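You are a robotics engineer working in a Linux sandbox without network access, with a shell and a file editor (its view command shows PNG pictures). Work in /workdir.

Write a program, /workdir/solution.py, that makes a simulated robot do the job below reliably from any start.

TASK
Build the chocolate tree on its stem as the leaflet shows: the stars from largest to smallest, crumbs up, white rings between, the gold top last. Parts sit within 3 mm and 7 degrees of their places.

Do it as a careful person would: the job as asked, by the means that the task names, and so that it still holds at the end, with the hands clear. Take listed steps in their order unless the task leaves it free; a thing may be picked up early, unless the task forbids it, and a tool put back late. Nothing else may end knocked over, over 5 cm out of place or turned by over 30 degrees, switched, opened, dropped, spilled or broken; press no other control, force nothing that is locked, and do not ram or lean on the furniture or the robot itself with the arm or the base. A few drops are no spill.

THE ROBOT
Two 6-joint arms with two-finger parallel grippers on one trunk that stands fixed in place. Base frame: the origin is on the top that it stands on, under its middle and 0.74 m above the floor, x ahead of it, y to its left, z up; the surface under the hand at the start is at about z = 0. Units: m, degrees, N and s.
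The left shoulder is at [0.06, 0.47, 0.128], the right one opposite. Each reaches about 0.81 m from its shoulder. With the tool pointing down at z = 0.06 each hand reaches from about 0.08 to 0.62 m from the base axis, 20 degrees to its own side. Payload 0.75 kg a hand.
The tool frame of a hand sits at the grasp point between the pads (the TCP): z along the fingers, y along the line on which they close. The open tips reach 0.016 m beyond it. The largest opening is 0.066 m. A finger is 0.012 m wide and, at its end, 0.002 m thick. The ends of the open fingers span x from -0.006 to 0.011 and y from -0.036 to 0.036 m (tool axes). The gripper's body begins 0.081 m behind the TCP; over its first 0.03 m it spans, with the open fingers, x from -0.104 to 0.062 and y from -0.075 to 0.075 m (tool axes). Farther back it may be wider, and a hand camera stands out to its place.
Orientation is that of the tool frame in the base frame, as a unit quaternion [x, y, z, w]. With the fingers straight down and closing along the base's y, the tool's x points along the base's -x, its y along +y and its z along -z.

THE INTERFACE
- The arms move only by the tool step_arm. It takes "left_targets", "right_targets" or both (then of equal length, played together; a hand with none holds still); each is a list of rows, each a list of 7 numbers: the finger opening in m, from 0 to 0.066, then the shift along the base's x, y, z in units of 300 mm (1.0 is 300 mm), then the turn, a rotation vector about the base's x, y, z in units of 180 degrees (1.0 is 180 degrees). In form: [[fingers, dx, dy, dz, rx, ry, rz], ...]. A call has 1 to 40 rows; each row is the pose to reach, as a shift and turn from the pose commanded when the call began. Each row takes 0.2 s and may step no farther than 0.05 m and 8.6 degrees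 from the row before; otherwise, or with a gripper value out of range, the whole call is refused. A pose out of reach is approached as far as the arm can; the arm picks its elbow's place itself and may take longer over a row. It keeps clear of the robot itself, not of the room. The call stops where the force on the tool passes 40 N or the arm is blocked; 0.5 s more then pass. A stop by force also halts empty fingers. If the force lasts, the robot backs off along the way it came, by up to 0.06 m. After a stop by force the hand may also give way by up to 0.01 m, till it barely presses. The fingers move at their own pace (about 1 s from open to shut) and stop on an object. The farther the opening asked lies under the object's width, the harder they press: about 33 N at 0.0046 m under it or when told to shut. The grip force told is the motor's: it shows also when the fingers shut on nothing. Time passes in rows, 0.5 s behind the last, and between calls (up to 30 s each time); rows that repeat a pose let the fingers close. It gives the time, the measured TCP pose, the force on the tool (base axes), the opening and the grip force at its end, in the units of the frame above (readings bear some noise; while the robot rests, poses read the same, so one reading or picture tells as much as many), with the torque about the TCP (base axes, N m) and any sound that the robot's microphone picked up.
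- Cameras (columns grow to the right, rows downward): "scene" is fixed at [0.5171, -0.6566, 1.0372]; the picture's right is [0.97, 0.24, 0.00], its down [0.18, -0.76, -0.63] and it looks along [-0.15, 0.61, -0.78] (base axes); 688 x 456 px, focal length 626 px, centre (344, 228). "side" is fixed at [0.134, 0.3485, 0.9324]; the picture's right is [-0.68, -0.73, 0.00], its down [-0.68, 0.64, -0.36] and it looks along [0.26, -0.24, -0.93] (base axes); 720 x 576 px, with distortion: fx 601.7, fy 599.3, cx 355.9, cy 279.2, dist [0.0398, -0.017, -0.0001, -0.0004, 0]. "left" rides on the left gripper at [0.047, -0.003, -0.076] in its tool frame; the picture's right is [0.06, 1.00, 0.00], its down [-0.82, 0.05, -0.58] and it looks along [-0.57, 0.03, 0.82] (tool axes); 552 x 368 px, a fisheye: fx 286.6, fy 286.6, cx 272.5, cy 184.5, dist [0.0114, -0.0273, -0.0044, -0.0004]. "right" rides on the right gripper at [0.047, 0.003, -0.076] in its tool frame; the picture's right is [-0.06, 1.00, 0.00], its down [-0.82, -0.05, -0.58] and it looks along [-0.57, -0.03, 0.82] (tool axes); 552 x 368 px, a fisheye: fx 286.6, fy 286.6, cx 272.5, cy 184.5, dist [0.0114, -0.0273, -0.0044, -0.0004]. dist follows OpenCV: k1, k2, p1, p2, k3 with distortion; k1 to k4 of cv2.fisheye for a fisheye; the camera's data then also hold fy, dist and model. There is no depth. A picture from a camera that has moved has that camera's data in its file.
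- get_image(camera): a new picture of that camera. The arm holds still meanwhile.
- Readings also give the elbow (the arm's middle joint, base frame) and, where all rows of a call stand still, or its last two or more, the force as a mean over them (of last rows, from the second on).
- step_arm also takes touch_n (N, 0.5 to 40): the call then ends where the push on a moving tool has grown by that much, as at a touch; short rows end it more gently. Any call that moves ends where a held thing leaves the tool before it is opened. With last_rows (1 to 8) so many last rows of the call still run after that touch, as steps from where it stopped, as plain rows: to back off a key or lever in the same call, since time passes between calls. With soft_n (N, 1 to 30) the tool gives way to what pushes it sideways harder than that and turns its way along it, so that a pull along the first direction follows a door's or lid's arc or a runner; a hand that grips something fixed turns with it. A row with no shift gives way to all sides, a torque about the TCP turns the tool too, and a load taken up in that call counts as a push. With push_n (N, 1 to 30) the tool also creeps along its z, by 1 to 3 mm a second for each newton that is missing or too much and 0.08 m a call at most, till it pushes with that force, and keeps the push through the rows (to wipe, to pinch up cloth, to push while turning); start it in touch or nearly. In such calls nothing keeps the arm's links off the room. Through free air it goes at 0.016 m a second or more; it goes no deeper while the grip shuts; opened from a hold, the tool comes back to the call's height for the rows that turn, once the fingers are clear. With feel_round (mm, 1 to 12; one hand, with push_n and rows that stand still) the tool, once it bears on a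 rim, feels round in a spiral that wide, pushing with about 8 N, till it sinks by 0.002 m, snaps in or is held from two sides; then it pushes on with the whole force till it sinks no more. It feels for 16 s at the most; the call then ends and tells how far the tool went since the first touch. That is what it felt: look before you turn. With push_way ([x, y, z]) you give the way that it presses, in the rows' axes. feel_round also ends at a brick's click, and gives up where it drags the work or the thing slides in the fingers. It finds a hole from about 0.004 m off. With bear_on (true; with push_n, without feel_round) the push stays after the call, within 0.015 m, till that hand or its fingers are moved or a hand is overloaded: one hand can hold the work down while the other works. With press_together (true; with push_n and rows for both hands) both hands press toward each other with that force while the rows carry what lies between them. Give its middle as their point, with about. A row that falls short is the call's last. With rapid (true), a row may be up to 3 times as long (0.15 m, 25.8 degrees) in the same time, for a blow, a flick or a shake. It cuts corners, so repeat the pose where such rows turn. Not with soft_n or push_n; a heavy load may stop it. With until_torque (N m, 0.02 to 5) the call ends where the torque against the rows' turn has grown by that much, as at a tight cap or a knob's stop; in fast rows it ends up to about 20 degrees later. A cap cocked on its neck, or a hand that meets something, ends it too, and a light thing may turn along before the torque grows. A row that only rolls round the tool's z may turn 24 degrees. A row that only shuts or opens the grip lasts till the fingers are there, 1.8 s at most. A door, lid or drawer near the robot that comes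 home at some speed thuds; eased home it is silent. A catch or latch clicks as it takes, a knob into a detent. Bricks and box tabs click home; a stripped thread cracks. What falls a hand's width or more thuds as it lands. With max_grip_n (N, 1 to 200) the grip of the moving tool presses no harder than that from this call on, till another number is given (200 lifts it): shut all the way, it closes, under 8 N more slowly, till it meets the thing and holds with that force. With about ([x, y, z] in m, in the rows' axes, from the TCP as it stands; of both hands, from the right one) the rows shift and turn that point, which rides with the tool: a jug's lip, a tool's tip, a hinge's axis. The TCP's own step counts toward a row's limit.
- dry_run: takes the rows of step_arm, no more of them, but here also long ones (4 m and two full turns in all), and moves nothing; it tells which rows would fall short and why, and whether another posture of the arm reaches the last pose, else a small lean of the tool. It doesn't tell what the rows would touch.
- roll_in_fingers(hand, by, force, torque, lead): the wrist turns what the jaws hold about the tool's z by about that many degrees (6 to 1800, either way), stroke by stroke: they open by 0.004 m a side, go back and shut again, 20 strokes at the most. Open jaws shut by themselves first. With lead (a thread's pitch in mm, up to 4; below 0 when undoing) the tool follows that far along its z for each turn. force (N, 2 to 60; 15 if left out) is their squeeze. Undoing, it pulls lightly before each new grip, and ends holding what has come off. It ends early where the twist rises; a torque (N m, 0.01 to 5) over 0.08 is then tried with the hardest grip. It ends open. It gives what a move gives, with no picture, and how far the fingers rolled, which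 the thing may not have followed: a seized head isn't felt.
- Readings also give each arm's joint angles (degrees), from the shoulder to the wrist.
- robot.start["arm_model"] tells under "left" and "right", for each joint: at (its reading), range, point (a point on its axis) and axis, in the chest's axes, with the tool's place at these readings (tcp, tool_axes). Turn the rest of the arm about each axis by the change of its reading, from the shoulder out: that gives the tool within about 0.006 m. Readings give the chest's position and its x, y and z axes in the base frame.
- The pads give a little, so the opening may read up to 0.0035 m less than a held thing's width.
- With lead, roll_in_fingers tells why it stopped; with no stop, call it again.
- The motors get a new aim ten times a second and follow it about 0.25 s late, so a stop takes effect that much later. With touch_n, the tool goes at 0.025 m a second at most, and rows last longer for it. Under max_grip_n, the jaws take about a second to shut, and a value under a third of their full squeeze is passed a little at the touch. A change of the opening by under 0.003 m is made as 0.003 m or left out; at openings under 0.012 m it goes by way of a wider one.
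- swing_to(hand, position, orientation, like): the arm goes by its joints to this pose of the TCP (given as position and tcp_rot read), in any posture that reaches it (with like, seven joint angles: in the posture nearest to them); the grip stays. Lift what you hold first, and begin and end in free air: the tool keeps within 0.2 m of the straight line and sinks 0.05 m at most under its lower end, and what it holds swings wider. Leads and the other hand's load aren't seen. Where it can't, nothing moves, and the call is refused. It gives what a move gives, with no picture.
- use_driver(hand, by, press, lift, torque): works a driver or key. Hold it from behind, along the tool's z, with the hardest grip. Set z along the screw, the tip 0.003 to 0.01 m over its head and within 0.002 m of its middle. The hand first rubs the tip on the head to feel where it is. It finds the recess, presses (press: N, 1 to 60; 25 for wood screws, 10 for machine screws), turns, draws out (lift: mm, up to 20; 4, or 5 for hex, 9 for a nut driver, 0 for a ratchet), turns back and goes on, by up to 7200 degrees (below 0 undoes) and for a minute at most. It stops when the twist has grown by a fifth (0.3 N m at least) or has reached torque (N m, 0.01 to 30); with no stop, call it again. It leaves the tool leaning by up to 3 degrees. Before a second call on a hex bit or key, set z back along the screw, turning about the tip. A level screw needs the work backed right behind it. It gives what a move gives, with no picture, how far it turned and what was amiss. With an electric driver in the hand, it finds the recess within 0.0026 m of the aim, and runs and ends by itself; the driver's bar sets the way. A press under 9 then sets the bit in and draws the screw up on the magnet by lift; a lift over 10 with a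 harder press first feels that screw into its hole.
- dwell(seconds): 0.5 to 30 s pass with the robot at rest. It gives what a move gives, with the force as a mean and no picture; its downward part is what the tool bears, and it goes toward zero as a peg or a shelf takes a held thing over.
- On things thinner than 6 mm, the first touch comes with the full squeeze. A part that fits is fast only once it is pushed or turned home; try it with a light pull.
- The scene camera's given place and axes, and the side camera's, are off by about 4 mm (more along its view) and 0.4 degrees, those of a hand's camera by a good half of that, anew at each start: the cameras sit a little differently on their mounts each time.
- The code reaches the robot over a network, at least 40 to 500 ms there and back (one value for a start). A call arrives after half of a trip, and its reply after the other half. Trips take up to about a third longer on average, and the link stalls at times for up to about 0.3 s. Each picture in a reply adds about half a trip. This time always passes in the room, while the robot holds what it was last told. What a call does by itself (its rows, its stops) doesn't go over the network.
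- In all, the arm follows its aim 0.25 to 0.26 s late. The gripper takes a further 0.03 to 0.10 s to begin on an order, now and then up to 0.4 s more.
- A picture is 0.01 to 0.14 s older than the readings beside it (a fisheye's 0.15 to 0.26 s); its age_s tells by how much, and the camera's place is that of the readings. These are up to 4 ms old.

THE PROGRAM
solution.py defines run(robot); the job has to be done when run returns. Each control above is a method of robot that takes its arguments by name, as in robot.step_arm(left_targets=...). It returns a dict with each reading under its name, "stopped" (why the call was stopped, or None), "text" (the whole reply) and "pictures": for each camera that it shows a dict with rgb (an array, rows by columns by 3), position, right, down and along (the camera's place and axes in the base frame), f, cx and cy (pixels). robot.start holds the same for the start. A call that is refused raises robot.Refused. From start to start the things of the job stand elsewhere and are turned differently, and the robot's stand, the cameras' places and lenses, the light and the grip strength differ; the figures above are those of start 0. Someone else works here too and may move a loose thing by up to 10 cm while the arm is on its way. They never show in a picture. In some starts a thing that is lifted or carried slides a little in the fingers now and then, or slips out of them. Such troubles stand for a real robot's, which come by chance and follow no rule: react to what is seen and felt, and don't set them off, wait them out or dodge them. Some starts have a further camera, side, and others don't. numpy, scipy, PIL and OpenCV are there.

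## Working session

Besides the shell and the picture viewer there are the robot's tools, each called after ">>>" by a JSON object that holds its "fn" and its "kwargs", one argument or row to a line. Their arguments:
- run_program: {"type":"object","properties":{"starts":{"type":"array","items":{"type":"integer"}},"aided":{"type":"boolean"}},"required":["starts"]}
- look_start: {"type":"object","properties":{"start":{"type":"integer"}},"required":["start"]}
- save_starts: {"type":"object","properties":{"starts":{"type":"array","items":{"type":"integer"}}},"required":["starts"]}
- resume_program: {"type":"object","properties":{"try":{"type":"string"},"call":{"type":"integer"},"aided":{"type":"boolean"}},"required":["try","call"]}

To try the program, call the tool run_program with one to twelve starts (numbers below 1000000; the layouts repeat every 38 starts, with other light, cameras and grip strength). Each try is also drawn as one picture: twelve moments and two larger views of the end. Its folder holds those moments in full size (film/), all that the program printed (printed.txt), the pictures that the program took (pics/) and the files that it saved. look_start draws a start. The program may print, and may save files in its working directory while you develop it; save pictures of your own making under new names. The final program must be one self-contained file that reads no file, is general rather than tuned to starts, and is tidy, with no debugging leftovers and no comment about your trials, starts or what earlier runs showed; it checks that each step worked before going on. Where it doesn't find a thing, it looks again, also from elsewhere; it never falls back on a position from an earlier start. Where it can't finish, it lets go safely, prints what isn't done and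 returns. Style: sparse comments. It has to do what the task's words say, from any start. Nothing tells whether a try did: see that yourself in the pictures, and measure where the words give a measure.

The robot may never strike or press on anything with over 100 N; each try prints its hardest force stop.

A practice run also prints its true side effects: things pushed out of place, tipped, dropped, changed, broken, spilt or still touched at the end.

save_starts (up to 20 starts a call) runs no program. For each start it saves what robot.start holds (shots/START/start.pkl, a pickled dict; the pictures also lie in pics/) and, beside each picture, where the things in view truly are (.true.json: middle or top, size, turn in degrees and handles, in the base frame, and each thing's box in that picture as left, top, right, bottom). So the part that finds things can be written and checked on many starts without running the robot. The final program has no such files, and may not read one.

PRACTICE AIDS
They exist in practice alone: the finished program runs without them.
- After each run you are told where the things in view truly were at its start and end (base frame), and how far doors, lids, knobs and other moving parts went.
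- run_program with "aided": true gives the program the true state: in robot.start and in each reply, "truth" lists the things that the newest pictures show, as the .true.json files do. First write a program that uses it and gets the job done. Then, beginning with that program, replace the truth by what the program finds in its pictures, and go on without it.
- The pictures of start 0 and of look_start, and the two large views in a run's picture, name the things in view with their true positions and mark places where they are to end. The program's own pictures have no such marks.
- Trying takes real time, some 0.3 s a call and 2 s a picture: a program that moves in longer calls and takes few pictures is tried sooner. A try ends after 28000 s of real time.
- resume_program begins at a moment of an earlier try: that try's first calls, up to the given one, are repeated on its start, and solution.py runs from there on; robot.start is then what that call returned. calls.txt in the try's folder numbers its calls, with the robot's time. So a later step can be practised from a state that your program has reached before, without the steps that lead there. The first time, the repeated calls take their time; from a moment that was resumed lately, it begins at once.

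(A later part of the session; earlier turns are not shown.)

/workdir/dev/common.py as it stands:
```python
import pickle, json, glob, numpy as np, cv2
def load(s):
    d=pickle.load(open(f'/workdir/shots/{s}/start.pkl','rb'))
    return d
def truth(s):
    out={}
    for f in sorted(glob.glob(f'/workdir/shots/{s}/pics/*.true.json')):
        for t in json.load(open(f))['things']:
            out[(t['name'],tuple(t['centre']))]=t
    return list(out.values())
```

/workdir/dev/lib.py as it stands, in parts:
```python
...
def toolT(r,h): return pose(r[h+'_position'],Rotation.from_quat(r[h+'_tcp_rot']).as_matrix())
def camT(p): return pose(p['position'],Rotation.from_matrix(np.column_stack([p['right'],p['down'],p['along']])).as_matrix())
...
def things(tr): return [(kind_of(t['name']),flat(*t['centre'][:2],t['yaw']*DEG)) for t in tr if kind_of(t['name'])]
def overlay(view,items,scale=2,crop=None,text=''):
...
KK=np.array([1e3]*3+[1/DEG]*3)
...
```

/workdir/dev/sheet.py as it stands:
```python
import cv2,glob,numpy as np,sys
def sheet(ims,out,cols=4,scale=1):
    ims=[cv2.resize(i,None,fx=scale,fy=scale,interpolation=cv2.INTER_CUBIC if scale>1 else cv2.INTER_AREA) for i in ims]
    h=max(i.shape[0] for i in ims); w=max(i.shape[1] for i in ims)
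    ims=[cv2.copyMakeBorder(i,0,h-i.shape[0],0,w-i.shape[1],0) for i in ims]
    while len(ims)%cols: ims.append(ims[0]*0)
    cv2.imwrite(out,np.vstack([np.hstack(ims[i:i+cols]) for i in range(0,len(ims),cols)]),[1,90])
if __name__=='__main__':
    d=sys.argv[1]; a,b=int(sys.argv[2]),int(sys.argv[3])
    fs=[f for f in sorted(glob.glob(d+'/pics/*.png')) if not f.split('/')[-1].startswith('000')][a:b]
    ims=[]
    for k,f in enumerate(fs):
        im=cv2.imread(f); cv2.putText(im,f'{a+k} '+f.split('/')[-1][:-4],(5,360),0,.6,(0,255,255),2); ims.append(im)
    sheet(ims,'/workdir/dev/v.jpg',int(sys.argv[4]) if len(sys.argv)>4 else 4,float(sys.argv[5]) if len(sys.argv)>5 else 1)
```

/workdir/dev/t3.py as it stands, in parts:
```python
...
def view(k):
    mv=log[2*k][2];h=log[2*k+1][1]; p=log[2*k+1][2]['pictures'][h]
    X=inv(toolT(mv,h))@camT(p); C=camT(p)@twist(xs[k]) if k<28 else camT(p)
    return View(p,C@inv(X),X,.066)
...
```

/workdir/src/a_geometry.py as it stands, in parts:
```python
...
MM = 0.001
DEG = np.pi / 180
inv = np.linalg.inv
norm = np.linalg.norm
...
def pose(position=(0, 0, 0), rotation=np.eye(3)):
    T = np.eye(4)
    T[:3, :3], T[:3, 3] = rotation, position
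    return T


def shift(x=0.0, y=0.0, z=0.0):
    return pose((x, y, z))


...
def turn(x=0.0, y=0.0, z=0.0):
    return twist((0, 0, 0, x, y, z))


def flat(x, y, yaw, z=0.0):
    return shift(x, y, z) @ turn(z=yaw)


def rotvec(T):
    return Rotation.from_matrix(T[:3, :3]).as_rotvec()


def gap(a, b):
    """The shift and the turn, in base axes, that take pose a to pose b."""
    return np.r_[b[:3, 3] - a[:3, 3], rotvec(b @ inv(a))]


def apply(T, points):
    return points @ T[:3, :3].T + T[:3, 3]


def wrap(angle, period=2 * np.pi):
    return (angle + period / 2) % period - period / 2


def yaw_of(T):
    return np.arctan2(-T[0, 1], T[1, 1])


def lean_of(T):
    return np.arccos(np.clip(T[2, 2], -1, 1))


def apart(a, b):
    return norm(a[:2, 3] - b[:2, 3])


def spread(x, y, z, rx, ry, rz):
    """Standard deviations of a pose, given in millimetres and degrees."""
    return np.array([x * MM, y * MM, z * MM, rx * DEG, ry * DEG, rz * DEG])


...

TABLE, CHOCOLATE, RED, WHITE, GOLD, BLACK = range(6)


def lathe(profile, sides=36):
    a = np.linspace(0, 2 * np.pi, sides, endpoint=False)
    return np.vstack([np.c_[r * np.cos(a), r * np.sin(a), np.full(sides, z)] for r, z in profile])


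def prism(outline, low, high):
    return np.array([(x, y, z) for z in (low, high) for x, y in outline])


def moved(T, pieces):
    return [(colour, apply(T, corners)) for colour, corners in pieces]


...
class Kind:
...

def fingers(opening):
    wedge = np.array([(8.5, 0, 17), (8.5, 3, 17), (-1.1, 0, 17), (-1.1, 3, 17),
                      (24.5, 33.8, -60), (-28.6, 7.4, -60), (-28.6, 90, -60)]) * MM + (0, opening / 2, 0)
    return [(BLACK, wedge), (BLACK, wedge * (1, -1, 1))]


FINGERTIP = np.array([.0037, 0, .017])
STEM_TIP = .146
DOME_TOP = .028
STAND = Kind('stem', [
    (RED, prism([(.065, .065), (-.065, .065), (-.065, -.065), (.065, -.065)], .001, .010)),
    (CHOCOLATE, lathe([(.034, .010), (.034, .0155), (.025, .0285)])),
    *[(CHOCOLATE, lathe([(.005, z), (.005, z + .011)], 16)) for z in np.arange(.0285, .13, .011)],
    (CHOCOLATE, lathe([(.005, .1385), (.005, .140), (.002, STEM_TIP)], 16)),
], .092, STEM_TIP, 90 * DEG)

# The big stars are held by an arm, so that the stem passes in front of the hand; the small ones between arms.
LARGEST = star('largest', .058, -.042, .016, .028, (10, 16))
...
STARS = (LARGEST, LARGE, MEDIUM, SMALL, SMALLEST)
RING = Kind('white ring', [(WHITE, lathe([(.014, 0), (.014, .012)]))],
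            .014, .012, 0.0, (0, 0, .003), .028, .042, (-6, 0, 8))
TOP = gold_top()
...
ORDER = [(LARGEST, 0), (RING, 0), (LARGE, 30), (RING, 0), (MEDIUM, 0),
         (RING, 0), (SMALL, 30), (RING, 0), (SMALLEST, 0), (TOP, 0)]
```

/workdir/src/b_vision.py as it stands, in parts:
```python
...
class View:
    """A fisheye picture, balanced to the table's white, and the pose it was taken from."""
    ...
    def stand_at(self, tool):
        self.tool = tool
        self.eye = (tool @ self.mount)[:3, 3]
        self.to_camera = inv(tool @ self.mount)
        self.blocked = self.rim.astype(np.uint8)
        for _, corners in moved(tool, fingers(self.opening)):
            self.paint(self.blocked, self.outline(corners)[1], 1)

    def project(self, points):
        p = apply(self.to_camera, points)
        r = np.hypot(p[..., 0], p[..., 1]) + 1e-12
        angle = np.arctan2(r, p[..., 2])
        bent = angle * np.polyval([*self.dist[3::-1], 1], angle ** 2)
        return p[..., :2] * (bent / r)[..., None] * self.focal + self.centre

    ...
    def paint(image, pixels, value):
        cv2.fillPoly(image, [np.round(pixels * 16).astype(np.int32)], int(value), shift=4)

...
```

```bash
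cd /workdir/src; python3 - <<'E'
p='a_geometry.py'; t=open(p).read()
old=t[t.index('def fingers(opening):'):t.index('FINGERTIP =')]
new='''def fingers(opening, length=1.0):
    """The fingers in the tool frame, from their tips back; the root covers all that lies behind it."""
    tip = np.array([(8.5, 0, 17), (8.5, 3, 17), (-1.1, 0, 17), (-1.1, 3, 17)])
    root = np.array([(24.5, 7.4, -60), (24.5, 33.8, -60), (-28.6, 7.4, -60), (-28.6, 90, -60)])
    wedge = np.vstack([tip, tip + (root - tip) * length]) * MM + (0, opening / 2, 0)
    return [(BLACK, wedge), (BLACK, wedge * (1, -1, 1))]


'''
open(p,'w').write(t.replace(old,new))
E
cat > c_find.py <<'E'

    def true_mount(self):
        """The camera's pose in the tool frame, told by where the fingertips show."""
        self.blocked = self.rim.astype(np.uint8)
        tool, whole = self.tool, moved(self.tool, fingers(self.opening))
        for reach in (14, 5):
            tool = self.fit(fingers(self.opening, .45), tool, spread(3, 3, 3, .2, .2, .2), reach, whole).pose
            whole = moved(tool, fingers(self.opening))
        self.stand_at(self.tool)
        return inv(tool) @ self.tool @ self.mount


# ---------------------------------------------------------------- finding things

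@dataclass(eq=False)
class Thing:
    kind: Kind
    pose: np.ndarray
    score: float = 1.0


class Overhead:
    """A view redrawn as a map of the table."""
    CELL = .002

    def __init__(self, view, middle, half):
        self.view = view
        ticks = np.arange(-half, half, self.CELL)
        x, y = np.meshgrid(middle[0] + ticks, middle[1] + ticks)
        self.points = np.dstack([x, y, np.full_like(x, .008)])
        pixels = np.float32(view.project(self.points))
        rays = self.points - view.eye
        self.valid = (view.at(view.blocked, pixels) == 0) & (norm(rays[..., :2], axis=2) < -1.5 * rays[..., 2])
        self.valid = np.float32(cv2.erode(np.uint8(self.valid), np.ones((3, 3))))
        r, g, b = cv2.split(cv2.remap(cv2.GaussianBlur(view.rgb, (0, 0), .6), pixels, None, cv2.INTER_LINEAR) + .02)
        self.light = np.log(r)
        self.red = (r > 1.9 * g) & (r > .3) & (self.valid > 0)
        self.gold = (g > 1.7 * b) & (r > .3) & (r > g) & (r < 1.8 * g) & (self.valid > 0)
        self.cream = np.clip(np.log((r + g) / 2 / b), -.1, .3)

    def disc(self, radius, size):
        n = int(size / self.CELL)
        return np.float32(np.hypot(*np.mgrid[-n:n + 1, -n:n + 1]) * self.CELL <= radius)

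    def likeness(self, image, shapes, window):
        """For each shape, its correlation with the image at each place, and the contrast it finds there."""
        def total(values, mask):
            return cv2.filter2D(values * self.valid, -1, mask, borderType=cv2.BORDER_CONSTANT)

        count = np.maximum(total(np.float32(1), window), 1)
        mean = total(image, window) / count
        scatter = np.sqrt(np.maximum(total(image ** 2, window) / count - mean ** 2, 1e-5))
        seen = count > .7 * window.sum()
        for shape in shapes:
            share = np.clip(total(np.float32(1), shape) / count, .05, .95)
            step = seen * (total(image, shape) / count - mean * share) / (share * (1 - share))
            yield step * np.sqrt(share * (1 - share)) / scatter, step

    def peaks(self, score, least):
        rows, cols = np.nonzero((score == cv2.dilate(score, np.ones((13, 13)))) & (score > least))
        return sorted(zip(rows, cols), key=lambda cell: -score[cell])[:8]

    def blobs(self, mask, least, most):
        count, labels = cv2.connectedComponents(cv2.morphologyEx(np.uint8(mask), cv2.MORPH_CLOSE, np.ones((5, 5))))
        found = (self.points[labels == k][:, :2] for k in range(1, count))
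        return [points for points in found if least < len(points) * self.CELL ** 2 < most]

    def star_guesses(self, kind):
        window = self.disc(kind.radius + .005, kind.radius + .005)
        yaws, shapes = np.arange(0, 60, 7.5) * DEG, []
        for yaw in yaws:
            shapes.append(np.zeros_like(window))
            for _, corners in moved(turn(z=yaw), kind.pieces):
                View.paint(shapes[-1], corners[:6, :2] * .95 / self.CELL + len(window) // 2, 1)
        scores = np.array([np.where(step > .25, like, 0) for like, step in self.likeness(-self.light, shapes, window)])
        return [[flat(*self.points[cell][:2], yaws[scores[:, cell[0], cell[1]].argmax()])]
                for cell in self.peaks(scores.max(0), .62)]

    def ring_guesses(self):
        hole, body, window = (self.disc(radius, .021) for radius in (.005, .014, .021))
        (like, step), = self.likeness(self.cream, [body - hole], window - hole)
        (_, depth), = self.likeness(-self.light, [hole], self.disc(.011, .021))
        score = np.where((step > .04) & (cv2.dilate(depth, np.ones((3, 3))) > .1), like, 0)
        return [[flat(*self.points[cell][:2], 0)] for cell in self.peaks(score, .5)]

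    def top_guesses(self):
        eye = self.view.eye
        middles = [eye[:2] + (blob.mean(0) - eye[:2]) * (eye[2] - .024) / (eye[2] - .008)
                   for blob in self.blobs(self.gold, .0003, .004)]
        return [[flat(*middle, yaw * DEG) for yaw in range(0, 180, 30)] for middle in middles]

    def stand_guesses(self):
        boxes = [cv2.minAreaRect(np.float32(blob)) for blob in self.blobs(self.red, .003, .025)]
        return [[flat(*middle, angle * DEG)] for middle, sides, angle in boxes if .09 < min(sides) and max(sides) < .18]

    def guesses(self, kind):
        """For each place where the kind seems to be, some poses to begin a fit with."""
        if kind in STARS:
            return self.star_guesses(kind)
        return {RING: self.ring_guesses, TOP: self.top_guesses, STAND: self.stand_guesses}[kind]()


def find_parts(view, kinds, near=None, within=.45):
    """The loose parts of these kinds that the view shows on the table."""
    overhead = Overhead(view, view.eye if near is None else near[:3, 3], within + .06 * (near is not None))
    found = []
    for kind in kinds:
        for guesses in overhead.guesses(kind):
            if near is not None and apart(guesses[0], near) > within:
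                continue
            reach = 3 + view.focal[0] * .005 / norm(guesses[0][:3, 3] - view.eye)
            fits = [view.fit(kind.pieces, guess, spread(6, 6, 3, .4, .4, 12 if kind.period else .01), reach)
                    for guess in guesses]
            best = max(fits, key=lambda fit: fit.score)
            if best.score > .6 and best.points > 14 and abs(best.pose[2, 3]) < .015:
                found.append(Thing(kind, best.pose, best.score))
    found.sort(key=lambda thing: -thing.score)
    return [thing for k, thing in enumerate(found) if all(apart(thing.pose, other.pose) > .02 for other in found[:k])]
E
cd ../dev; cat > t4.py <<'E'
from lib import *
import time,sys
D=pickle.load(open('an6.pkl','rb')); FP=[];MISS=[]; n=0; t0=time.time(); ims=[]
for s in (3,15,37):
    log=pickle.load(open(f'/workdir/runs/007_start{s}/log.pkl','rb')); TH=things(truth(s)); d=load(s); M={}
    for h in ('left','right'):
        M[h]=View(d['pictures'][h],toolT(d,h),inv(toolT(d,h))@camT(d['pictures'][h]),.066).true_mount()
    for k in (0,1,2,3,4,5,6,12,13,14,15,16,17,18):
        h=log[2*k][1]; p=log[2*k+1][2]['pictures'][h]; C=D[s,k][4]
        v=View(p,C@inv(M[h]),M[h],.066)
        if k in(0,4,12,16): print(h,gap(M[h],v.true_mount())*KK)
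        F=find_parts(v,[*STARS,RING,TOP]); n+=1; hit=set()
        for f in F:
            i=min(range(len(TH)),key=lambda i:apart(TH[i][1],f.pose)); 
            if apart(TH[i][1],f.pose)<.012 and TH[i][0] is f.kind and (not f.kind.period or abs(wrap(yaw_of(TH[i][1])-yaw_of(f.pose),f.kind.period))<.15): hit.add(i)
            else:
                FP.append((s,k,f.kind.name,round(f.score,2),f.pose[:3,3]*1e3,TH[i][0].name,round(apart(TH[i][1],f.pose)*1e3)))
                ims.append(overlay(v,[(moved(f.pose,f.kind.pieces),[])],2.5,(v.project(f.pose[:3,3]),40),f'FP {s} {k}'))
        for i,(kind,T) in enumerate(TH):
            px=v.project(apply(T,lathe([(kind.radius*.8,0),(kind.radius*.8,kind.height)],12))); r=T[:3,3]-v.eye
            if kind is not STAND and i not in hit and not v.at(v.blocked,px).any() and norm(r[:2])<-1.2*r[2] and abs(r[:2]).max()<.4:
                MISS.append((s,k,kind.name,round(norm(r),2))); ims.append(overlay(v,[],2.5,(v.project(T[:3,3]),40),f'miss {s} {k}'))
        n+=0; print(len(hit),end=' ')
print((time.time()-t0)/n)
for f in FP: print(f)
print(MISS); sheet(ims,'v.jpg',9)
E
time python3 t4.py
```

```text
left [-0.01 -0.08  0.15 -0.05 -0.02  0.  ]
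6 3 5 7 left [-0.06 -0.04  0.08 -0.01  0.01 -0.01]
8 4 4 right [-0.    0.06  0.04  0.03 -0.    0.01]
7 4 5 7 right [-0.05  0.12 -0.01  0.04  0.03  0.05]
8 2 2 left [-0.01 -0.24 -0.   -0.12  0.   -0.04]
7 5 7 9 left [-0.07 -0.12 -0.07 -0.05  0.05 -0.04]
8 5 3 right [-0.02  0.04  0.03  0.01  0.01  0.03]
7 5 4 6 right [ 0.03 -0.01  0.06 -0.01 -0.04  0.01]
7 4 4 left [-0.05 -0.05  0.01 -0.04  0.03 -0.  ]
6 4 4 8 left [-0.05 -0.06  0.01 -0.03  0.03 -0.02]
7 3 2 right [-0.02 -0.08  0.06 -0.04  0.   -0.02]
4 4 5 7 right [-0.03 -0.1   0.05 -0.04  0.01 -0.02]
6 2 3 1.27573861962273
(3, 13, 'white ring', 0.68, array([440.55, -33.42,   2.62]), 'white ring', 96)
(15, 2, 'medium star', 0.65, array([619.55, 115.01,   0.51]), 'white ring', 278)
(15, 3, 'smallest star', 0.83, array([596.63, -94.89,   0.77]), 'gold top', 227)
(15, 4, 'smallest star', 0.62, array([594.37,  94.85,   0.9 ]), 'white ring', 260)
(15, 16, 'white ring', 0.62, array([495.4 , 204.13,   1.22]), 'white ring', 146)
(37, 12, 'gold top', 0.88, array([ 410.24, -222.38,    0.33]), 'gold top', 1)
[(37, 12, 'gold top', np.float64(0.44))]
real	0m54.092s
user	0m53.648s
sys	0m0.528s
```

View /workdir/dev/v.jpg

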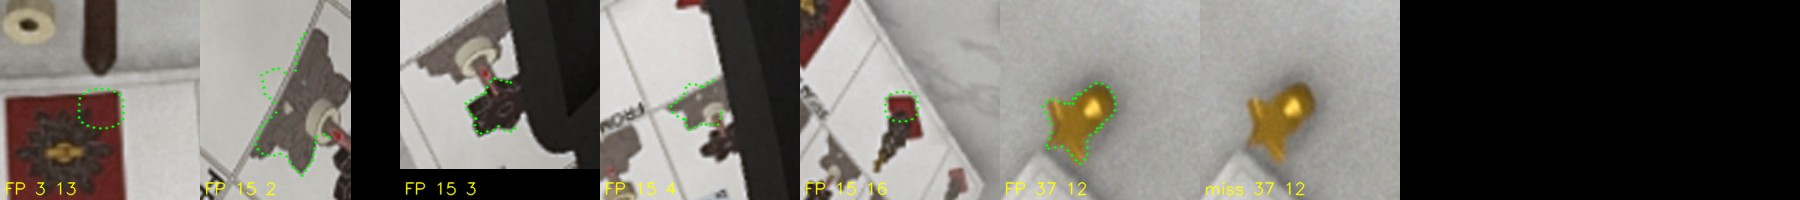

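```bash
cd /workdir/src; python3 - <<'E'
p='a_geometry.py'; t=open(p).read()
old=t[t.index("STAND = Kind("):t.index('# The big stars')]
new='''STAND = Kind('stem', [(RED, prism([(.065, .065), (-.065, .065), (-.065, -.065), (.065, -.065)], .001, .010)),
                      (CHOCOLATE, lathe([(.034, .010), (.034, .0155), (.025, .0285)]))], .092, .010, 90 * DEG)

'''
t=t.replace(old,new)
t=t.replace('''def fingers(opening''','''def stem(low, high=STEM_TIP):
    heights = [z for z in (low, .140, high) if low <= z <= high]
    profile = [(np.interp(z, (.140, STEM_TIP), (.005, .002)), z) for z in heights]
    return [(CHOCOLATE, lathe(profile, 20))] if high > low + .002 else []


def fingers(opening''')
t=t.replace('''FINGERTIP = np.array([.0037, 0, .017])
STEM_TIP = .146
DOME_TOP = .028
''','')
t=t.replace('''BLACK = range(6)
''','''BLACK = range(6)
FINGERTIP = np.array([.0037, 0, .017])
STEM_TIP = .146
DOME_TOP = .028
''')
open(p,'w').write(t)
p='c_find.py'; t=open(p).read()
t=t.replace("self.cream = np.clip(np.log((r + g) / 2 / b), -.1, .3)","self.cream = np.clip(np.log((r + g) / 2 / b), -.1, .3) * (r < 1.3 * g)")
t=t.replace('''    def blobs(self, mask, least, most):
        count, labels = cv2.connectedComponents(cv2.morphologyEx(np.uint8(mask), cv2.MORPH_CLOSE, np.ones((5, 5))))
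        found = (self.points[labels == k][:, :2] for k in range(1, count))''','''    def blobs(self, mask, bridge, least, most):
        mask = cv2.morphologyEx(np.uint8(mask), cv2.MORPH_OPEN, np.ones((2, 2)))
        count, labels = cv2.connectedComponents(cv2.dilate(mask, np.uint8(self.disc(bridge / 2, bridge / 2))))
        found = (self.points[labels * mask == k][:, :2] for k in range(1, count))''')
t=t.replace("self.blobs(self.gold, .0003, .004)","self.blobs(self.gold, .008, .0003, .004)").replace("self.blobs(self.red, .003, .025)","self.blobs(self.red, .024, .002, .025)")
t=t.replace("(r > 1.9 * g) & (r > .3) & (self","(r > 1.9 * g) & (r > .4) & (self")
t+='''

class Tree:
    """The stem on its plate with the parts that are on it. Its x axis runs from right to left."""

    def __init__(self):
        self.pose = None
        self.stack = []     # things, posed in the tree's frame

    def height(self):
        return DOME_TOP + sum(thing.kind.height for thing in self.stack)

    def seat(self):
        return flat(0, 0, ORDER[len(self.stack)][1] * DEG, self.height())

    def pieces(self, around=None):
        """Its shape; a part around the stem, posed in the tree's frame, hides a stretch of that."""
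        pieces = STAND.pieces + [piece for thing in self.stack for piece in moved(thing.pose, thing.kind.pieces)]
        if around is None:
            return pieces + stem(self.height())
        low = around.pose[2, 3]
        return pieces + stem(self.height(), min(low, STEM_TIP)) + stem(low + around.kind.height)

    def find(self, view, others=()):
        """Its pose wherever the view shows it, or None."""
        former = 90 * DEG if self.pose is None else yaw_of(self.pose)
        fits = []
        for guess, in Overhead(view, view.eye, .45).guesses(STAND):
            fit = Fit(flat(*guess[:2, 3], former + wrap(yaw_of(guess) - former, STAND.period)), 0, 0)
            for reach in (20, 8):
                fit = view.fit(self.pieces(), fit.pose, spread(20, 20, 20, 4, 4, 8), reach, others)
            if fit.score > .7 and fit.points > 100 and lean_of(fit.pose) < 10 * DEG and abs(fit.pose[2, 3]) < .05:
                fits.append(fit)
        return max(fits, key=lambda fit: fit.score).pose if fits else None
'''
open(p,'w').write(t)
E
cat > d_arm.py <<'E'


# ---------------------------------------------------------------- the arms

JOINTS = [0, 1, 3, 4, 5, 6]
PLAY = np.array([1.0, 2.0, 2.0, 1.6, 1.6, 1.6]) * DEG
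OPEN = .066
CRUISE = .195   # fingertips' height on the way from place to place


class Trouble(Exception):
    """A step did not go as it should."""


def hand(position, heading, tilt):
    """The tool's pose with its fingertips at this position; the camera looks along the heading."""
    return shift(*position) @ turn(z=heading) @ turn(y=np.pi - tilt) @ shift(*-FINGERTIP)


def grasp(kind, tilt):
    return hand(kind.pinch, 0, tilt * DEG)


def gripper_points(opening):
    """Points on the underside of the gripper, in the tool frame."""
    def grid(xs, ys, zs):
        return np.array(np.meshgrid(xs, ys, zs)).reshape(3, -1).T

    points = [grid(np.linspace(-.025, .025, 3), np.linspace(-.075, .075, 11), [-.081, -.11]),
              grid(np.linspace(-.104, -.06, 4), np.linspace(-.03, .03, 5), [-.10, -.14]),
              grid([.04, .062], [-.018, 0, .018], [-.07, -.10])]
    points += [corners[np.abs(corners[:, 1]) < opening / 2 + .035] for _, corners in fingers(opening, .15)]
    return np.vstack(points + [grid([-.029, 0, .025], [-opening / 2 - .025, opening / 2 + .025], [-.05])])


class Arm:
    """One arm with its camera. Its poses are true ones: the readings with the joints' offsets allowed for."""

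    def __init__(self, robot, name):
        self.robot, self.name = robot, name
        model, chest = robot.start['arm_model'][name], np.array(robot.start['chest position'])
        self.axes, self.pivots = np.array(model['axis'])[JOINTS], np.array(model['point'])[JOINTS] + chest
        self.zero, self.limits = np.radians(model['at'])[JOINTS], np.radians(model['range'])[JOINTS]
        self.tool_at_zero = pose(model['tcp'] + chest, Rotation.from_matrix(np.transpose(model['tool_axes'])).as_matrix())
        self.side = np.sign(self.pivots[0, 1])
        self.heading = -50 * DEG * self.side
        self.offsets = np.zeros(6)
        self.grip = OPEN
        self.held = None    # a thing, posed in the tool frame
        self.take(robot.start)
        picture = robot.start['pictures'][name]
        axes = Rotation.from_matrix(np.column_stack([picture[key] for key in ('right', 'down', 'along')]))
        self.mount = inv(self.reading) @ pose(picture['position'], axes.as_matrix())

    def take(self, reply):
        rotation = Rotation.from_quat(reply[self.name + '_tcp_rot']).as_matrix()
        self.reading = pose(reply[self.name + '_position'], rotation)
        self.opening = reply[self.name + '_gripper_width']
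        self.joints = np.radians(reply[self.name + '_joint angles'])[JOINTS]
        self.joints = self.solve(self.reading, self.joints)

    @property
    def tool(self):
        return self.chain(self.joints + self.offsets)[0]

    def chain(self, joints):
        """The tool's pose and its Jacobian."""
        T, axes, pivots = np.eye(4), [], []
        for axis, pivot, angle in zip(self.axes, self.pivots, joints - self.zero):
            axes.append(T[:3, :3] @ axis)
            pivots.append(apply(T, pivot))
            link = turn(*axis * angle)
            link[:3, 3] = pivot - link[:3, :3] @ pivot
            T = T @ link
        T = T @ self.tool_at_zero
        return T, np.c_[np.cross(axes, T[:3, 3] - pivots), axes].T

    def bearing(self, T):
        return np.arctan2(*(T[:3, 3] - self.pivots[0])[1::-1])

    def solve(self, T, joints=None):
        """Joint angles that bring the tool as near to T as they can."""
        if joints is None:
            swing = self.bearing(T) - self.bearing(self.tool_at_zero)
            roll = self.heading_of(T) - self.heading_of(self.tool_at_zero) - swing
            joints = self.zero + (swing * self.axes[0, 2], 0, 0, 0, 0, roll * self.axes[5, 2])
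        for _ in range(25):
            reached, jacobian = self.chain(joints)
            step = np.linalg.solve(jacobian.T @ jacobian + 1e-5 * np.eye(6), jacobian.T @ gap(reached, T))
            joints = np.clip(joints + step / max(1, abs(step).max() / .4), *self.limits.T)
            if abs(step).max() < 1e-4:
                break
        return joints

    def heading_of(self, T):
        return self.heading + wrap(yaw_of(T) - self.heading)

    def strain(self, T):
        """How awkward the pose is for this arm; infinite if it is out of reach."""
        joints = self.solve(T)
        room = np.minimum(joints - self.offsets - self.limits[:, 0], self.limits[:, 1] - joints + self.offsets)
        if norm(gap(self.chain(joints)[0], T)) > .002 or room.min() < 4 * DEG or joints[2] < 12 * DEG:
            return np.inf
        _, _, elbow, _, pitch, roll = joints / DEG
        return (roll / 90) ** 2 + (max(0, 45 - elbow) / 15) ** 2 + (max(0, 35 - pitch) / 10) ** 2

    def way(self, a, b, pace):
        """Poses from a to b, easing in and out; the wrist turns the way that keeps it in range."""
        start, swing = self.heading_of(a), self.heading_of(b) - self.heading_of(a)
        lean = rotvec(turn(z=-start - swing) @ b @ inv(turn(z=-start) @ a))
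        count = int(max(norm(b[:3, 3] - a[:3, 3]) / pace, (abs(swing) + norm(lean)) / (5 * DEG))) + 2
        return [pose(a[:3, 3] + t * (b - a)[:3, 3], (turn(z=start + t * swing) @ turn(*t * lean) @ turn(z=-start) @ a)[:3, :3])
                for t in .5 - .5 * np.cos(np.pi * np.arange(1, count + 1) / count)]

    def play_rows(self, rows, **options):
        try:
            reply = self.robot.step_arm(**{self.name + '_targets': np.array(rows, float).tolist()}, **options)
        except self.robot.Refused as refusal:
            raise Trouble(f'the {self.name} arm refused a move: {refusal}')
        self.take(reply)
        if reply['stopped']:
            raise Trouble(f'the {self.name} arm stopped: {reply["stopped"]}')

    def follow(self, waypoints, pace):
        """Goes through the given joint readings, in straight lines."""
        path = [self.reading]
        for joints in waypoints:
            path += self.way(path[-1], self.chain(joints)[0], pace)
        path.append(path[-1])
        for k in range(0, len(path) - 1, 30):
            self.play_rows([[self.grip, *gap(path[k], T) / np.repeat((.3, np.pi), 3)] for T in path[k + 1:k + 31]])

    def move(self, *goals, pace=.028):
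        self.follow([self.solve(T) - self.offsets for T in goals], pace)

    def settle(self, T, tries=1):
        """Comes to T with every joint turning as it does on the way down, so that its play is taken up."""
        joints = self.solve(T) - self.offsets
        down = np.linalg.solve(self.chain(joints)[1], (0, 0, -.010, 0, 0, 0))
        run_up = np.where(down > -.03 * DEG, 1, -1) * np.maximum(abs(down), PLAY)
        for _ in range(tries):
            self.follow([joints - run_up, joints], .008)
            if norm(gap(self.tool, T)[:3]) < .001:
                break

    def travel(self, T):
        """Up, across over all things, and down to a little above T; then on to T."""
        def raised(T, height):
            return shift(z=max(0, height - apply(T, FINGERTIP)[2])) @ T

        height = CRUISE + (.025 if self.held and self.held.kind is TOP else 0)
        above = shift(z=.015) @ T
        self.move(raised(self.tool, height), raised(above, height), above)
        self.settle(T)

    def set_grip(self, opening, **options):
        self.grip = opening
        self.play_rows([[opening, 0, 0, 0, 0, 0, 0]] * 2, **options)

    def look(self):
        picture = self.robot.get_image(camera=self.name)['pictures'][self.name]
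        view = View(picture, self.tool, self.mount, self.opening)
        view.joints = self.joints
        return view

    def watching(self, point, heading, tilt, height):
        """The pose, with the fingertips at this height, that shows the point clear of the fingers."""
        T = hand((0, 0, height), heading, tilt * DEG)
        eye, ray = (T @ self.mount)[:3, 3], T[:3, :3] @ (-.34, 0, .94)
        return shift(*(point - eye - ray * (point[2] - eye[2]) / ray[2])) @ T


def calibrate(sightings):
    """Finds the joints' offsets from sightings (arm, view, the tree's pose in it) and returns the tree's pose."""
    arms = list(dict.fromkeys(arm for arm, _, _ in sightings))
    seen = [(arms.index(arm), view.joints, inv(view.tool) @ T) for arm, view, T in sightings]

    def misses(x):
        offsets = x[3:].reshape(-1, 6)
        gaps = [gap(arms[k].chain(joints + offsets[k])[0], flat(*x[:3]) @ inv(T)) for k, joints, T in seen]
        return np.r_[(gaps / spread(2, 2, 2, .4, .4, .5)).ravel(), (offsets / DEG / (2, 2, 2, 5, 5, 5)).ravel()]

    first = np.median([(*T[:2, 3], yaw_of(T)) for _, _, T in sightings], axis=0)
    x = least_squares(misses, np.r_[first, np.zeros(6 * len(arms))], loss='soft_l1', x_scale=.01).x
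    x = least_squares(misses, x, loss='cauchy', f_scale=2, x_scale=.01).x
    for arm, offsets in zip(arms, x[3:].reshape(-1, 6)):
        arm.offsets = offsets
    return flat(*x[:3])
E
cat > e_job.py <<'E'


# ---------------------------------------------------------------- the job

@dataclass
class Plan:
    arm: Arm
    thing: Thing
    grasp: np.ndarray   # the tool's pose in the thing's frame
    pick_turn: float    # of the thing's frame, by its symmetry
    place_turn: float
    cost: float


class Builder:
    def __init__(self, robot):
        self.arms = [Arm(robot, 'left'), Arm(robot, 'right')]
        self.tree = Tree()
        self.loose = []

    # ---- looking round

    def lookouts(self, arm):
        ys = (.44, .33, .22, .11) if arm.side > 0 else (-.36, -.25, -.14, -.03)
        return [hand((.26, y, .28), -90 * DEG * arm.side, -10 * DEG) for y in ys]

    def park(self, arm):
        spot = self.lookouts(arm)[0]
        if apart(arm.tool, spot) > .03:
            arm.travel(spot)

    def use(self, arm):
        for other in self.arms:
            if other is not arm:
                self.park(other)

    def look_from(self, arm, poses):
        self.use(arm)
        views = []
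        for T in poses:
            if np.isfinite(arm.strain(T)):
                arm.travel(T)
                views.append((arm, arm.look()))
        return views

    def sightings(self, views):
        return [(arm, view, T) for arm, view in views if (T := self.tree.find(view)) is not None]

    def get_bearings(self):
        views = []
        for arm in reversed(self.arms):
            found = self.look_from(arm, self.lookouts(arm))
            mounts = [gap(arm.mount, view.true_mount()) for _, view in found]
            change = np.median(mounts, axis=0)
            arm.mount = shift(*change[:3]) @ pose(arm.mount[:3, 3], (turn(*change[3:]) @ arm.mount)[:3, :3])
            for _, view in found:
                view.mount = arm.mount
                view.stand_at(view.tool)
            views += found
        seen = self.sightings(views)
        if not seen:
            raise Trouble('the stem is nowhere to be seen')
        self.tree.pose = calibrate(seen)
        for arm in self.arms:
            middle = self.tree.pose[:3, 3] + (0, 0, .03)
            found = self.look_from(arm, [arm.watching(middle, arm.heading + swing * DEG, tilt, height)
                                         for swing, tilt, height in ((-45, -10, .22), (0, 10, .18), (45, -10, .22),
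                                                                     (45, 15, .17), (0, -12, .2), (-45, 15, .17))])
            seen += self.sightings(found)
            views += found
        self.tree.pose = calibrate(seen)
        for arm, view in views:
            view.stand_at(arm.chain(view.joints + arm.offsets)[0])
        self.map_parts([view for _, view in views])

    def map_parts(self, views):
        wanted = [kind for kind, _ in ORDER[len(self.tree.stack):]]
        groups = []
        for view in views:
            for thing in find_parts(view, list(dict.fromkeys(wanted)), within=.36):
                same = [group for group in groups if group[0].kind is thing.kind and apart(group[0].pose, thing.pose) < .018]
                if same:
                    same[0].append(thing)
                else:
                    groups.append([thing])
        self.loose = []
        for group in sorted(groups, key=lambda group: -sum(thing.score - .55 for thing in group)):
            best = max(group, key=lambda thing: thing.score)
            if best.kind in wanted and len(group) > 1 and all(apart(best.pose, other.pose) > .02 for other in self.loose):
                wanted.remove(best.kind)
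                self.loose.append(best)

    # ---- planning

    def crowding(self, tool, opening, thing):
        """How closely the gripper in this pose comes to what is in its way; infinite if it would touch."""
        points = apply(tool, gripper_points(opening))
        posts = [(0, 0, .06, .06), (-.02, 0, .045, 1), (.06, .47, .10, .18), (.06, -.47, .10, .18),
                 (*self.tree.pose[:2, 3], .008, STEM_TIP), (*self.tree.pose[:2, 3], .08, .01)]
        posts += [(*self.tree.pose[:2, 3], part.kind.radius, part.pose[2, 3] + part.kind.height) for part in self.tree.stack]
        posts += [(*other.pose[:2, 3], other.kind.radius, other.kind.height) for other in self.loose if other is not thing]
        room = min(np.maximum(norm(points[:, :2] - (x, y), axis=1) - radius, points[:, 2] - top).min()
                   for x, y, radius, top in posts)
        # The leaflet leans back behind the parts, so the hand keeps from reaching far over the hindmost.
        hindmost = max(other.pose[0, 3] + other.kind.radius for other in [thing, *self.loose])
        overhang = (points[:, 0] - .5 * points[:, 2]).max() - hindmost
        return np.inf if room < 0 else (max(0, .025 - room) / .008) ** 2 + (max(0, overhang - .01) / .01) ** 2

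    def plans(self, arm, thing):
        kind, seat = thing.kind, self.tree.pose @ self.tree.seat()
        step = kind.period or 20 * DEG
        for rank, tilt in enumerate(kind.tilts):
            hold = grasp(kind, tilt)

            def turns(frame):
                tools = ((angle, frame @ turn(z=angle) @ hold) for angle in np.arange(0, 359 * DEG, step))
                return [(angle, T) for angle, T in tools if abs(arm.heading_of(T) - arm.heading) < 100 * DEG]

            pick = min((max(arm.strain(T), arm.strain(shift(z=.1) @ T)) + self.crowding(T, kind.opening, thing), angle)
                       for angle, T in turns(thing.pose))
            place = min((max(arm.strain(T), arm.strain(shift(z=.18 - seat[2, 3]) @ T)), angle) for angle, T in turns(seat))
            yield Plan(arm, thing, hold, pick[1], place[1], pick[0] + place[0] + rank)

    def plan(self, kind):
        plans = [plan for thing in self.loose if thing.kind is kind for arm in self.arms for plan in self.plans(arm, thing)]
        if not plans:
            raise Trouble(f'the {kind.name} is nowhere to be seen')
        best = min(plans, key=lambda plan: plan.cost)
        if not np.isfinite(best.cost):
            raise Trouble(f'the {kind.name} is out of reach')
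        return best

    # ---- picking up

    def see_part(self, arm, kind, frame):
        view = arm.look()
        fit = view.fit(kind.pieces, frame, spread(4, 4, 3, .3, .3, 4 if kind.period else .01), 12)
        if fit.score < .5:
            raise Trouble(f'the {kind.name} is no longer in its place')
        return fit.pose

    def pick(self, plan):
        arm, thing, kind = plan.arm, plan.thing, plan.thing.kind
        self.use(arm)
        arm.grip = OPEN
        frame = thing.pose @ turn(z=plan.pick_turn)
        arm.travel(shift(z=.085) @ frame @ plan.grasp)
        found = find_parts(arm.look(), [kind], frame, .03)
        if not found:
            raise Trouble(f'the {kind.name} is no longer in its place')
        seen = min(found, key=lambda other: apart(other.pose, frame)).pose
        twist_off = wrap(yaw_of(seen) - yaw_of(frame), kind.period) if kind.period else 0
        frame = flat(*seen[:2, 3], yaw_of(frame) + twist_off, seen[2, 3])
        hover = shift(z=kind.height - kind.pinch[2] + .010)
        arm.move(shift(z=.015) @ hover @ frame @ plan.grasp)
        for _ in range(5):
            arm.settle(hover @ frame @ plan.grasp, 2)
            frame = self.see_part(arm, kind, frame)
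            off = gap(arm.tool, hover @ frame @ plan.grasp)
            if norm(off[:2]) < .0012 and norm(off[3:]) < 1.5 * DEG:
                break
        arm.set_grip(kind.opening)
        arm.move(shift(z=.003) @ frame @ plan.grasp, pace=.006)
        for _ in range(3):
            frame = self.see_part(arm, kind, frame)
            off = gap(arm.tool, frame @ plan.grasp)
            if off[2] > -.001:
                break
            arm.move(frame @ plan.grasp, pace=.004)
        arm.set_grip(0.0)
        if not kind.width - .005 < arm.opening < kind.width + .004:
            raise Trouble(f'the fingers did not close on the {kind.name}')
        arm.held = Thing(kind, inv(arm.tool) @ frame)
        self.loose.remove(thing)
        arm.move(shift(z=.04) @ arm.tool, pace=.012)
        self.see_held(arm, arm.look(), spread(2, 2, 1, 1, 1, 3))

    def see_held(self, arm, view, sigma, others=()):
        fit = view.fit(arm.held.kind.pieces, view.tool @ arm.held.pose, sigma, 8, others)
        arm.held.pose = inv(view.tool) @ fit.pose
        return fit

    # ---- threading

    def see_tree(self, arm, sigma, reach):
        view = arm.look()
        held = view.tool @ arm.held.pose
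        pieces = self.tree.pieces(Thing(arm.held.kind, inv(self.tree.pose) @ held))
        fit = view.fit(pieces, self.tree.pose, sigma, reach, moved(held, arm.held.kind.pieces))
        if fit.score < .5:
            raise Trouble('the stem is no longer in its place')
        self.tree.pose = fit.pose
        self.see_held(arm, view, spread(.5, .3, .3, .3, .3, .5), moved(fit.pose, pieces))
        return inv(self.tree.pose) @ arm.tool @ arm.held.pose

    def thread(self, plan):
        arm, kind, seat = plan.arm, plan.thing.kind, self.tree.seat()
        yaw = yaw_of(seat) + plan.place_turn

        def over(height, back=0.0):
            return self.tree.pose @ flat(0, 0, yaw, height) @ shift(x=-back) @ inv(arm.held.pose)

        arm.travel(over(STEM_TIP + .03, .05 + kind.pinch[0]))
        for reach in (20,):
            self.see_tree(arm, spread(15, 15, 10, 1, 1, 4), reach)
        for _ in range(6):
            arm.settle(over(STEM_TIP + .008), 2)
            part = self.see_tree(arm, spread(3, 3, 2, .2, .2, 1), 8)
            if norm(part[:2, 3]) < .001 and abs(wrap(yaw_of(part) - yaw)) < 1.5 * DEG:
                break
        bottom = max(seat[2, 3] + .002, STEM_TIP - .0965 + .002 if not kind.pinch[0] else 0)
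        heights = [STEM_TIP - .008]
        heights += list(np.linspace(heights[0], bottom + .004, 2 + int((heights[0] - bottom) / .03))[1:]) + [bottom]
        for height in heights:
            arm.move(over(height), pace=.005)
            part = self.see_tree(arm, spread(3, 3, 2, .3, .3, 1), 8)
            if part[2, 3] > height + .005:
                raise Trouble(f'the {kind.name} does not go down the stem')
        arm.set_grip(min(OPEN, kind.opening + .002))
        arm.held = None
        arm.move(shift(z=CRUISE - apply(arm.tool, FINGERTIP)[2] + .01) @ arm.tool, pace=.012)
        return Thing(kind, flat(0, 0, yaw_of(part), seat[2, 3]))

    def inspect(self, arm, part):
        arm.grip = OPEN
        arm.travel(arm.watching(self.tree.pose[:3, 3] + (0, 0, .05), arm.heading_of(arm.tool), 15, .20))
        view = arm.look()
        pieces = self.tree.pieces(part)
        fit = view.fit(pieces, self.tree.pose, spread(8, 8, 5, 1, 1, 3), 14, moved(self.tree.pose @ part.pose, part.kind.pieces))
        self.tree.pose = fit.pose
        fit = view.fit(part.kind.pieces, fit.pose @ part.pose, spread(.5, .5, 3, 1, 1, 5), 6, moved(fit.pose, pieces))
        part.pose = inv(self.tree.pose) @ fit.pose
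        self.tree.stack.append(part)

    def build(self):
        self.get_bearings()
        while len(self.tree.stack) < len(ORDER):
            plan = self.plan(ORDER[len(self.tree.stack)][0])
            self.pick(plan)
            self.inspect(plan.arm, self.thread(plan))
        for arm in self.arms:
            self.park(arm)


def run(robot):
    builder = Builder(robot)
    try:
        builder.build()
    except Trouble as trouble:
        print('Not done:', trouble)
E
cd ../dev; cat > t5.py <<'E'
from lib import *
import time
class R:
    def __init__(s,d): s.start=d
worst=[]
for s in range(38):
    b=Builder(R(load(s))); TH=things(truth(s)); t0=time.time()
    T=[T for k,T in TH if k is STAND][0]; b.tree.pose=flat(*T[:2,3],90*DEG+wrap(yaw_of(T)-90*DEG,90*DEG))
    b.loose=[Thing(k,T) for k,T in TH if k is not STAND]; out=[]
    if s==0: print([[round(a.strain(T),2) for T in b.lookouts(a)] for a in b.arms])
    for kind,_ in ORDER:
        try: p=b.plan(kind)
        except Trouble as e: out.append('XX'); b.tree.stack.append(Thing(kind,b.tree.seat())); continue
        out.append('%s%d:%.1f'%(p.arm.name[0],round(np.degrees(np.arctan2(p.grasp[0,2],-p.grasp[2,2]))),p.cost)); b.loose.remove(p.thing); b.tree.stack.append(Thing(kind,b.tree.seat()))
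    lf=[t for t in truth(s) if 'leaflet' in t['name']][0]; n=np.array([np.cos((lf['yaw']+90)*DEG),np.sin((lf['yaw']+90)*DEG)])
    cl=min((np.array(lf['centre'][:2])-T[:2,3])@n-.096-k.radius for k,T in TH)
    print(s,' '.join(out),'leaf',lf['yaw'],round(cl,3),'%.0fs'%(time.time()-t0))
E
timeout 570 python3 t5.py
```

```text
[[np.float64(0.66), np.float64(0.31), np.float64(0.16), np.float64(0.1)], [np.float64(0.37), np.float64(0.19), np.float64(0.11), inf]]
0 l10:0.1 l-6:0.0 l4:0.0 l-6:0.5 l4:0.1 XX XX XX l-8:0.1 XX leaf -90.0 0.057 11s
1 l10:0.1 l-6:0.0 l4:0.1 l8:2.3 l12:4.0 l8:4.1 XX XX l-8:0.5 XX leaf -89.0 0.039 10s
2 l10:0.0 l-6:0.0 r4:0.1 l-6:0.0 l4:1.9 r-6:0.1 r-8:0.0 r-6:0.2 l-8:0.4 r-8:0.8 leaf -85.0 0.007 6s
3 r10:0.3 r-6:0.0 r4:0.2 r-6:0.5 l4:1.4 l-6:0.8 r-8:1.3 l0:1.2 l0:1.1 r-8:0.3 leaf -87.0 0.019 6s
4 r10:0.1 r-6:0.0 r4:0.1 r-6:0.0 l4:1.0 r-6:0.9 r-8:0.1 XX XX r-8:0.2 leaf -77.0 -0.053 8s
5 l10:0.4 l-6:0.6 l4:0.0 XX XX XX XX XX l-8:1.0 XX leaf -89.0 0.025 12s
6 l10:0.3 l-6:0.0 l4:0.0 l-6:0.0 l12:4.7 l-6:1.0 XX l8:5.2 l-8:0.0 XX leaf -91.0 0.046 8s
7 r10:0.1 r-6:0.1 r4:0.0 r-6:1.8 l12:1.4 XX r-8:5.8 XX XX r-8:0.8 leaf -94.0 0.063 10s
8 r10:0.1 l-6:0.1 r4:0.1 l-6:1.0 l4:0.3 r8:3.5 r8:3.5 r8:3.6 l-8:0.5 XX leaf -87.0 -0.004 8s
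9 r10:0.1 r-6:0.6 r4:0.0 r-6:1.0 l4:0.2 l-6:1.2 r-8:0.6 l0:4.7 l-8:1.2 r8:2.5 leaf -89.0 0.049 6s
10 l10:0.4 l0:1.1 l4:0.1 l-6:0.9 l4:2.4 l-6:1.5 XX XX l-8:0.6 l0:1.9 leaf -84.0 0.052 9s
11 r10:0.3 r-6:0.0 r4:0.1 l-6:0.2 XX l-6:0.3 r-8:0.1 r-6:0.5 l-8:0.8 r0:1.0 leaf -81.0 0.025 6s
12 l10:0.0 r-6:0.0 r4:0.1 l-6:0.0 XX r-6:0.0 r-8:0.0 l-6:2.1 l-8:0.5 r-8:0.5 leaf -88.0 -0.029 6s
13 l10:0.2 r-6:0.0 r4:0.1 l-6:0.0 l4:0.8 r-6:0.0 r-8:0.1 l-6:0.0 l-8:0.4 r-8:0.5 leaf -105.0 0.012 6s
14 l10:0.3 l-6:0.2 r4:0.0 r-6:0.7 l4:1.7 r0:1.2 r-8:1.1 r8:3.8 l-8:0.6 r0:1.9 leaf -72.0 0.034 6s
15 l10:0.3 l-6:0.0 r4:0.3 l-6:3.2 l4:0.2 XX XX XX l-8:0.1 XX leaf -106.0 -0.038 9s
16 l10:0.4 l-6:0.0 r4:0.0 l-6:0.6 l4:1.2 r8:2.7 r8:2.7 r8:2.9 l-8:0.8 XX leaf -96.0 0.058 7s
17 l10:0.2 r-6:1.8 r4:0.1 r8:2.0 l4:0.2 l8:2.3 r8:2.0 l8:2.4 l8:2.4 r8:3.4 leaf -101.0 0.033 8s
18 l10:0.2 l-6:0.0 l4:0.0 l-6:0.5 l4:5.0 l8:2.5 XX XX l-8:0.8 XX leaf -87.0 0.029 9s
19 l10:0.3 l-6:0.1 r4:0.2 r-6:0.1 l4:0.0 l-6:0.1 r-8:0.3 r-6:0.9 l-8:0.3 r0:1.6 leaf -81.0 0.029 6s
20 l10:0.2 l-6:0.2 l4:0.1 l-6:0.8 l12:8.6 l8:2.2 l8:2.1 XX l-8:0.1 XX leaf -86.0 0.047 9s
21 l10:0.3 l-6:0.0 l4:0.0 l-6:0.3 l12:7.4 XX XX XX l-8:0.1 XX leaf -82.0 0.019 10s
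22 l10:0.1 l-6:0.0 r4:0.0 l-6:0.0 l12:10.5 r-6:1.6 r8:2.0 r-6:2.4 l-8:0.4 r8:2.5 leaf -99.0 0.071 6s
23 l10:0.4 l-6:0.0 l4:0.1 l-6:0.1 l4:4.0 r8:2.8 r8:2.9 r8:2.9 l-8:0.8 XX leaf -87.0 -0.078 8s
24 l10:0.1 l-6:0.0 l4:0.0 l-6:0.0 l4:2.6 l0:1.7 XX XX l-8:1.1 XX leaf -102.0 0.024 8s
25 l10:0.1 r-6:0.0 r4:0.1 l-6:0.0 l4:7.7 r-6:0.0 r-8:0.0 l-6:0.1 l-8:0.5 r0:1.5 leaf -107.0 0.073 5s
26 r10:0.2 r-6:0.5 r4:0.0 r-6:0.5 l12:1.4 XX r-8:0.0 XX XX r-8:0.3 leaf -102.0 0.04 10s
27 l10:0.3 l-6:0.0 l4:0.1 l-6:0.8 l4:1.3 XX XX XX l-8:0.7 XX leaf -72.0 -0.145 10s
28 l10:0.3 l-6:0.0 l4:0.2 l-6:0.1 XX l8:4.8 XX XX l-8:0.7 XX leaf -73.0 -0.024 9s
29 l10:1.0 l-6:0.0 l4:0.0 l-6:0.3 l12:7.0 l-6:0.4 XX XX l-8:1.3 XX leaf -88.0 0.051 9s
30 l10:0.3 l-6:0.0 r4:0.1 l-6:0.1 l4:5.0 l0:1.5 r8:2.1 r-6:1.9 l-8:0.5 r8:3.4 leaf -88.0 0.027 7s
31 l10:0.1 l-6:0.1 r4:0.1 l-6:0.8 XX r8:3.4 r8:3.5 r8:3.4 l-8:0.5 XX leaf -85.0 0.042 7s
32 l10:0.2 l-6:0.1 r4:0.0 l-6:0.1 XX r-6:1.0 r0:1.2 r-6:1.5 l-8:0.1 r8:3.2 leaf -95.0 0.057 6s
33 l10:0.3 l-6:0.0 l4:0.0 l-6:0.4 l4:2.2 l-6:0.7 XX XX l-8:0.7 XX leaf -92.0 0.053 8s
34 l10:0.2 l-6:0.0 r4:0.2 l-6:0.8 XX r-6:1.7 r8:2.0 r8:2.2 l-8:0.2 r8:2.1 leaf -103.0 -0.01 6s
35 r10:0.0 l-6:0.2 r4:0.2 r-6:0.1 l4:10.7 r-6:0.3 r-8:8.0 r-6:0.0 l-8:0.4 r-8:1.1 leaf -94.0 -0.036 5s
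36 l10:0.1 l-6:0.0 r4:0.2 l-6:0.6 l4:1.8 r8:2.7 r8:2.9 r8:2.8 l-8:0.1 r8:6.6 leaf -97.0 0.036 7s
37 l10:0.2 l-6:0.0 r4:0.0 l-6:0.0 l4:0.1 r8:2.0 r8:2.1 r8:2.0 l-8:0.7 r8:2.7 leaf -95.0 0.036 7s
```

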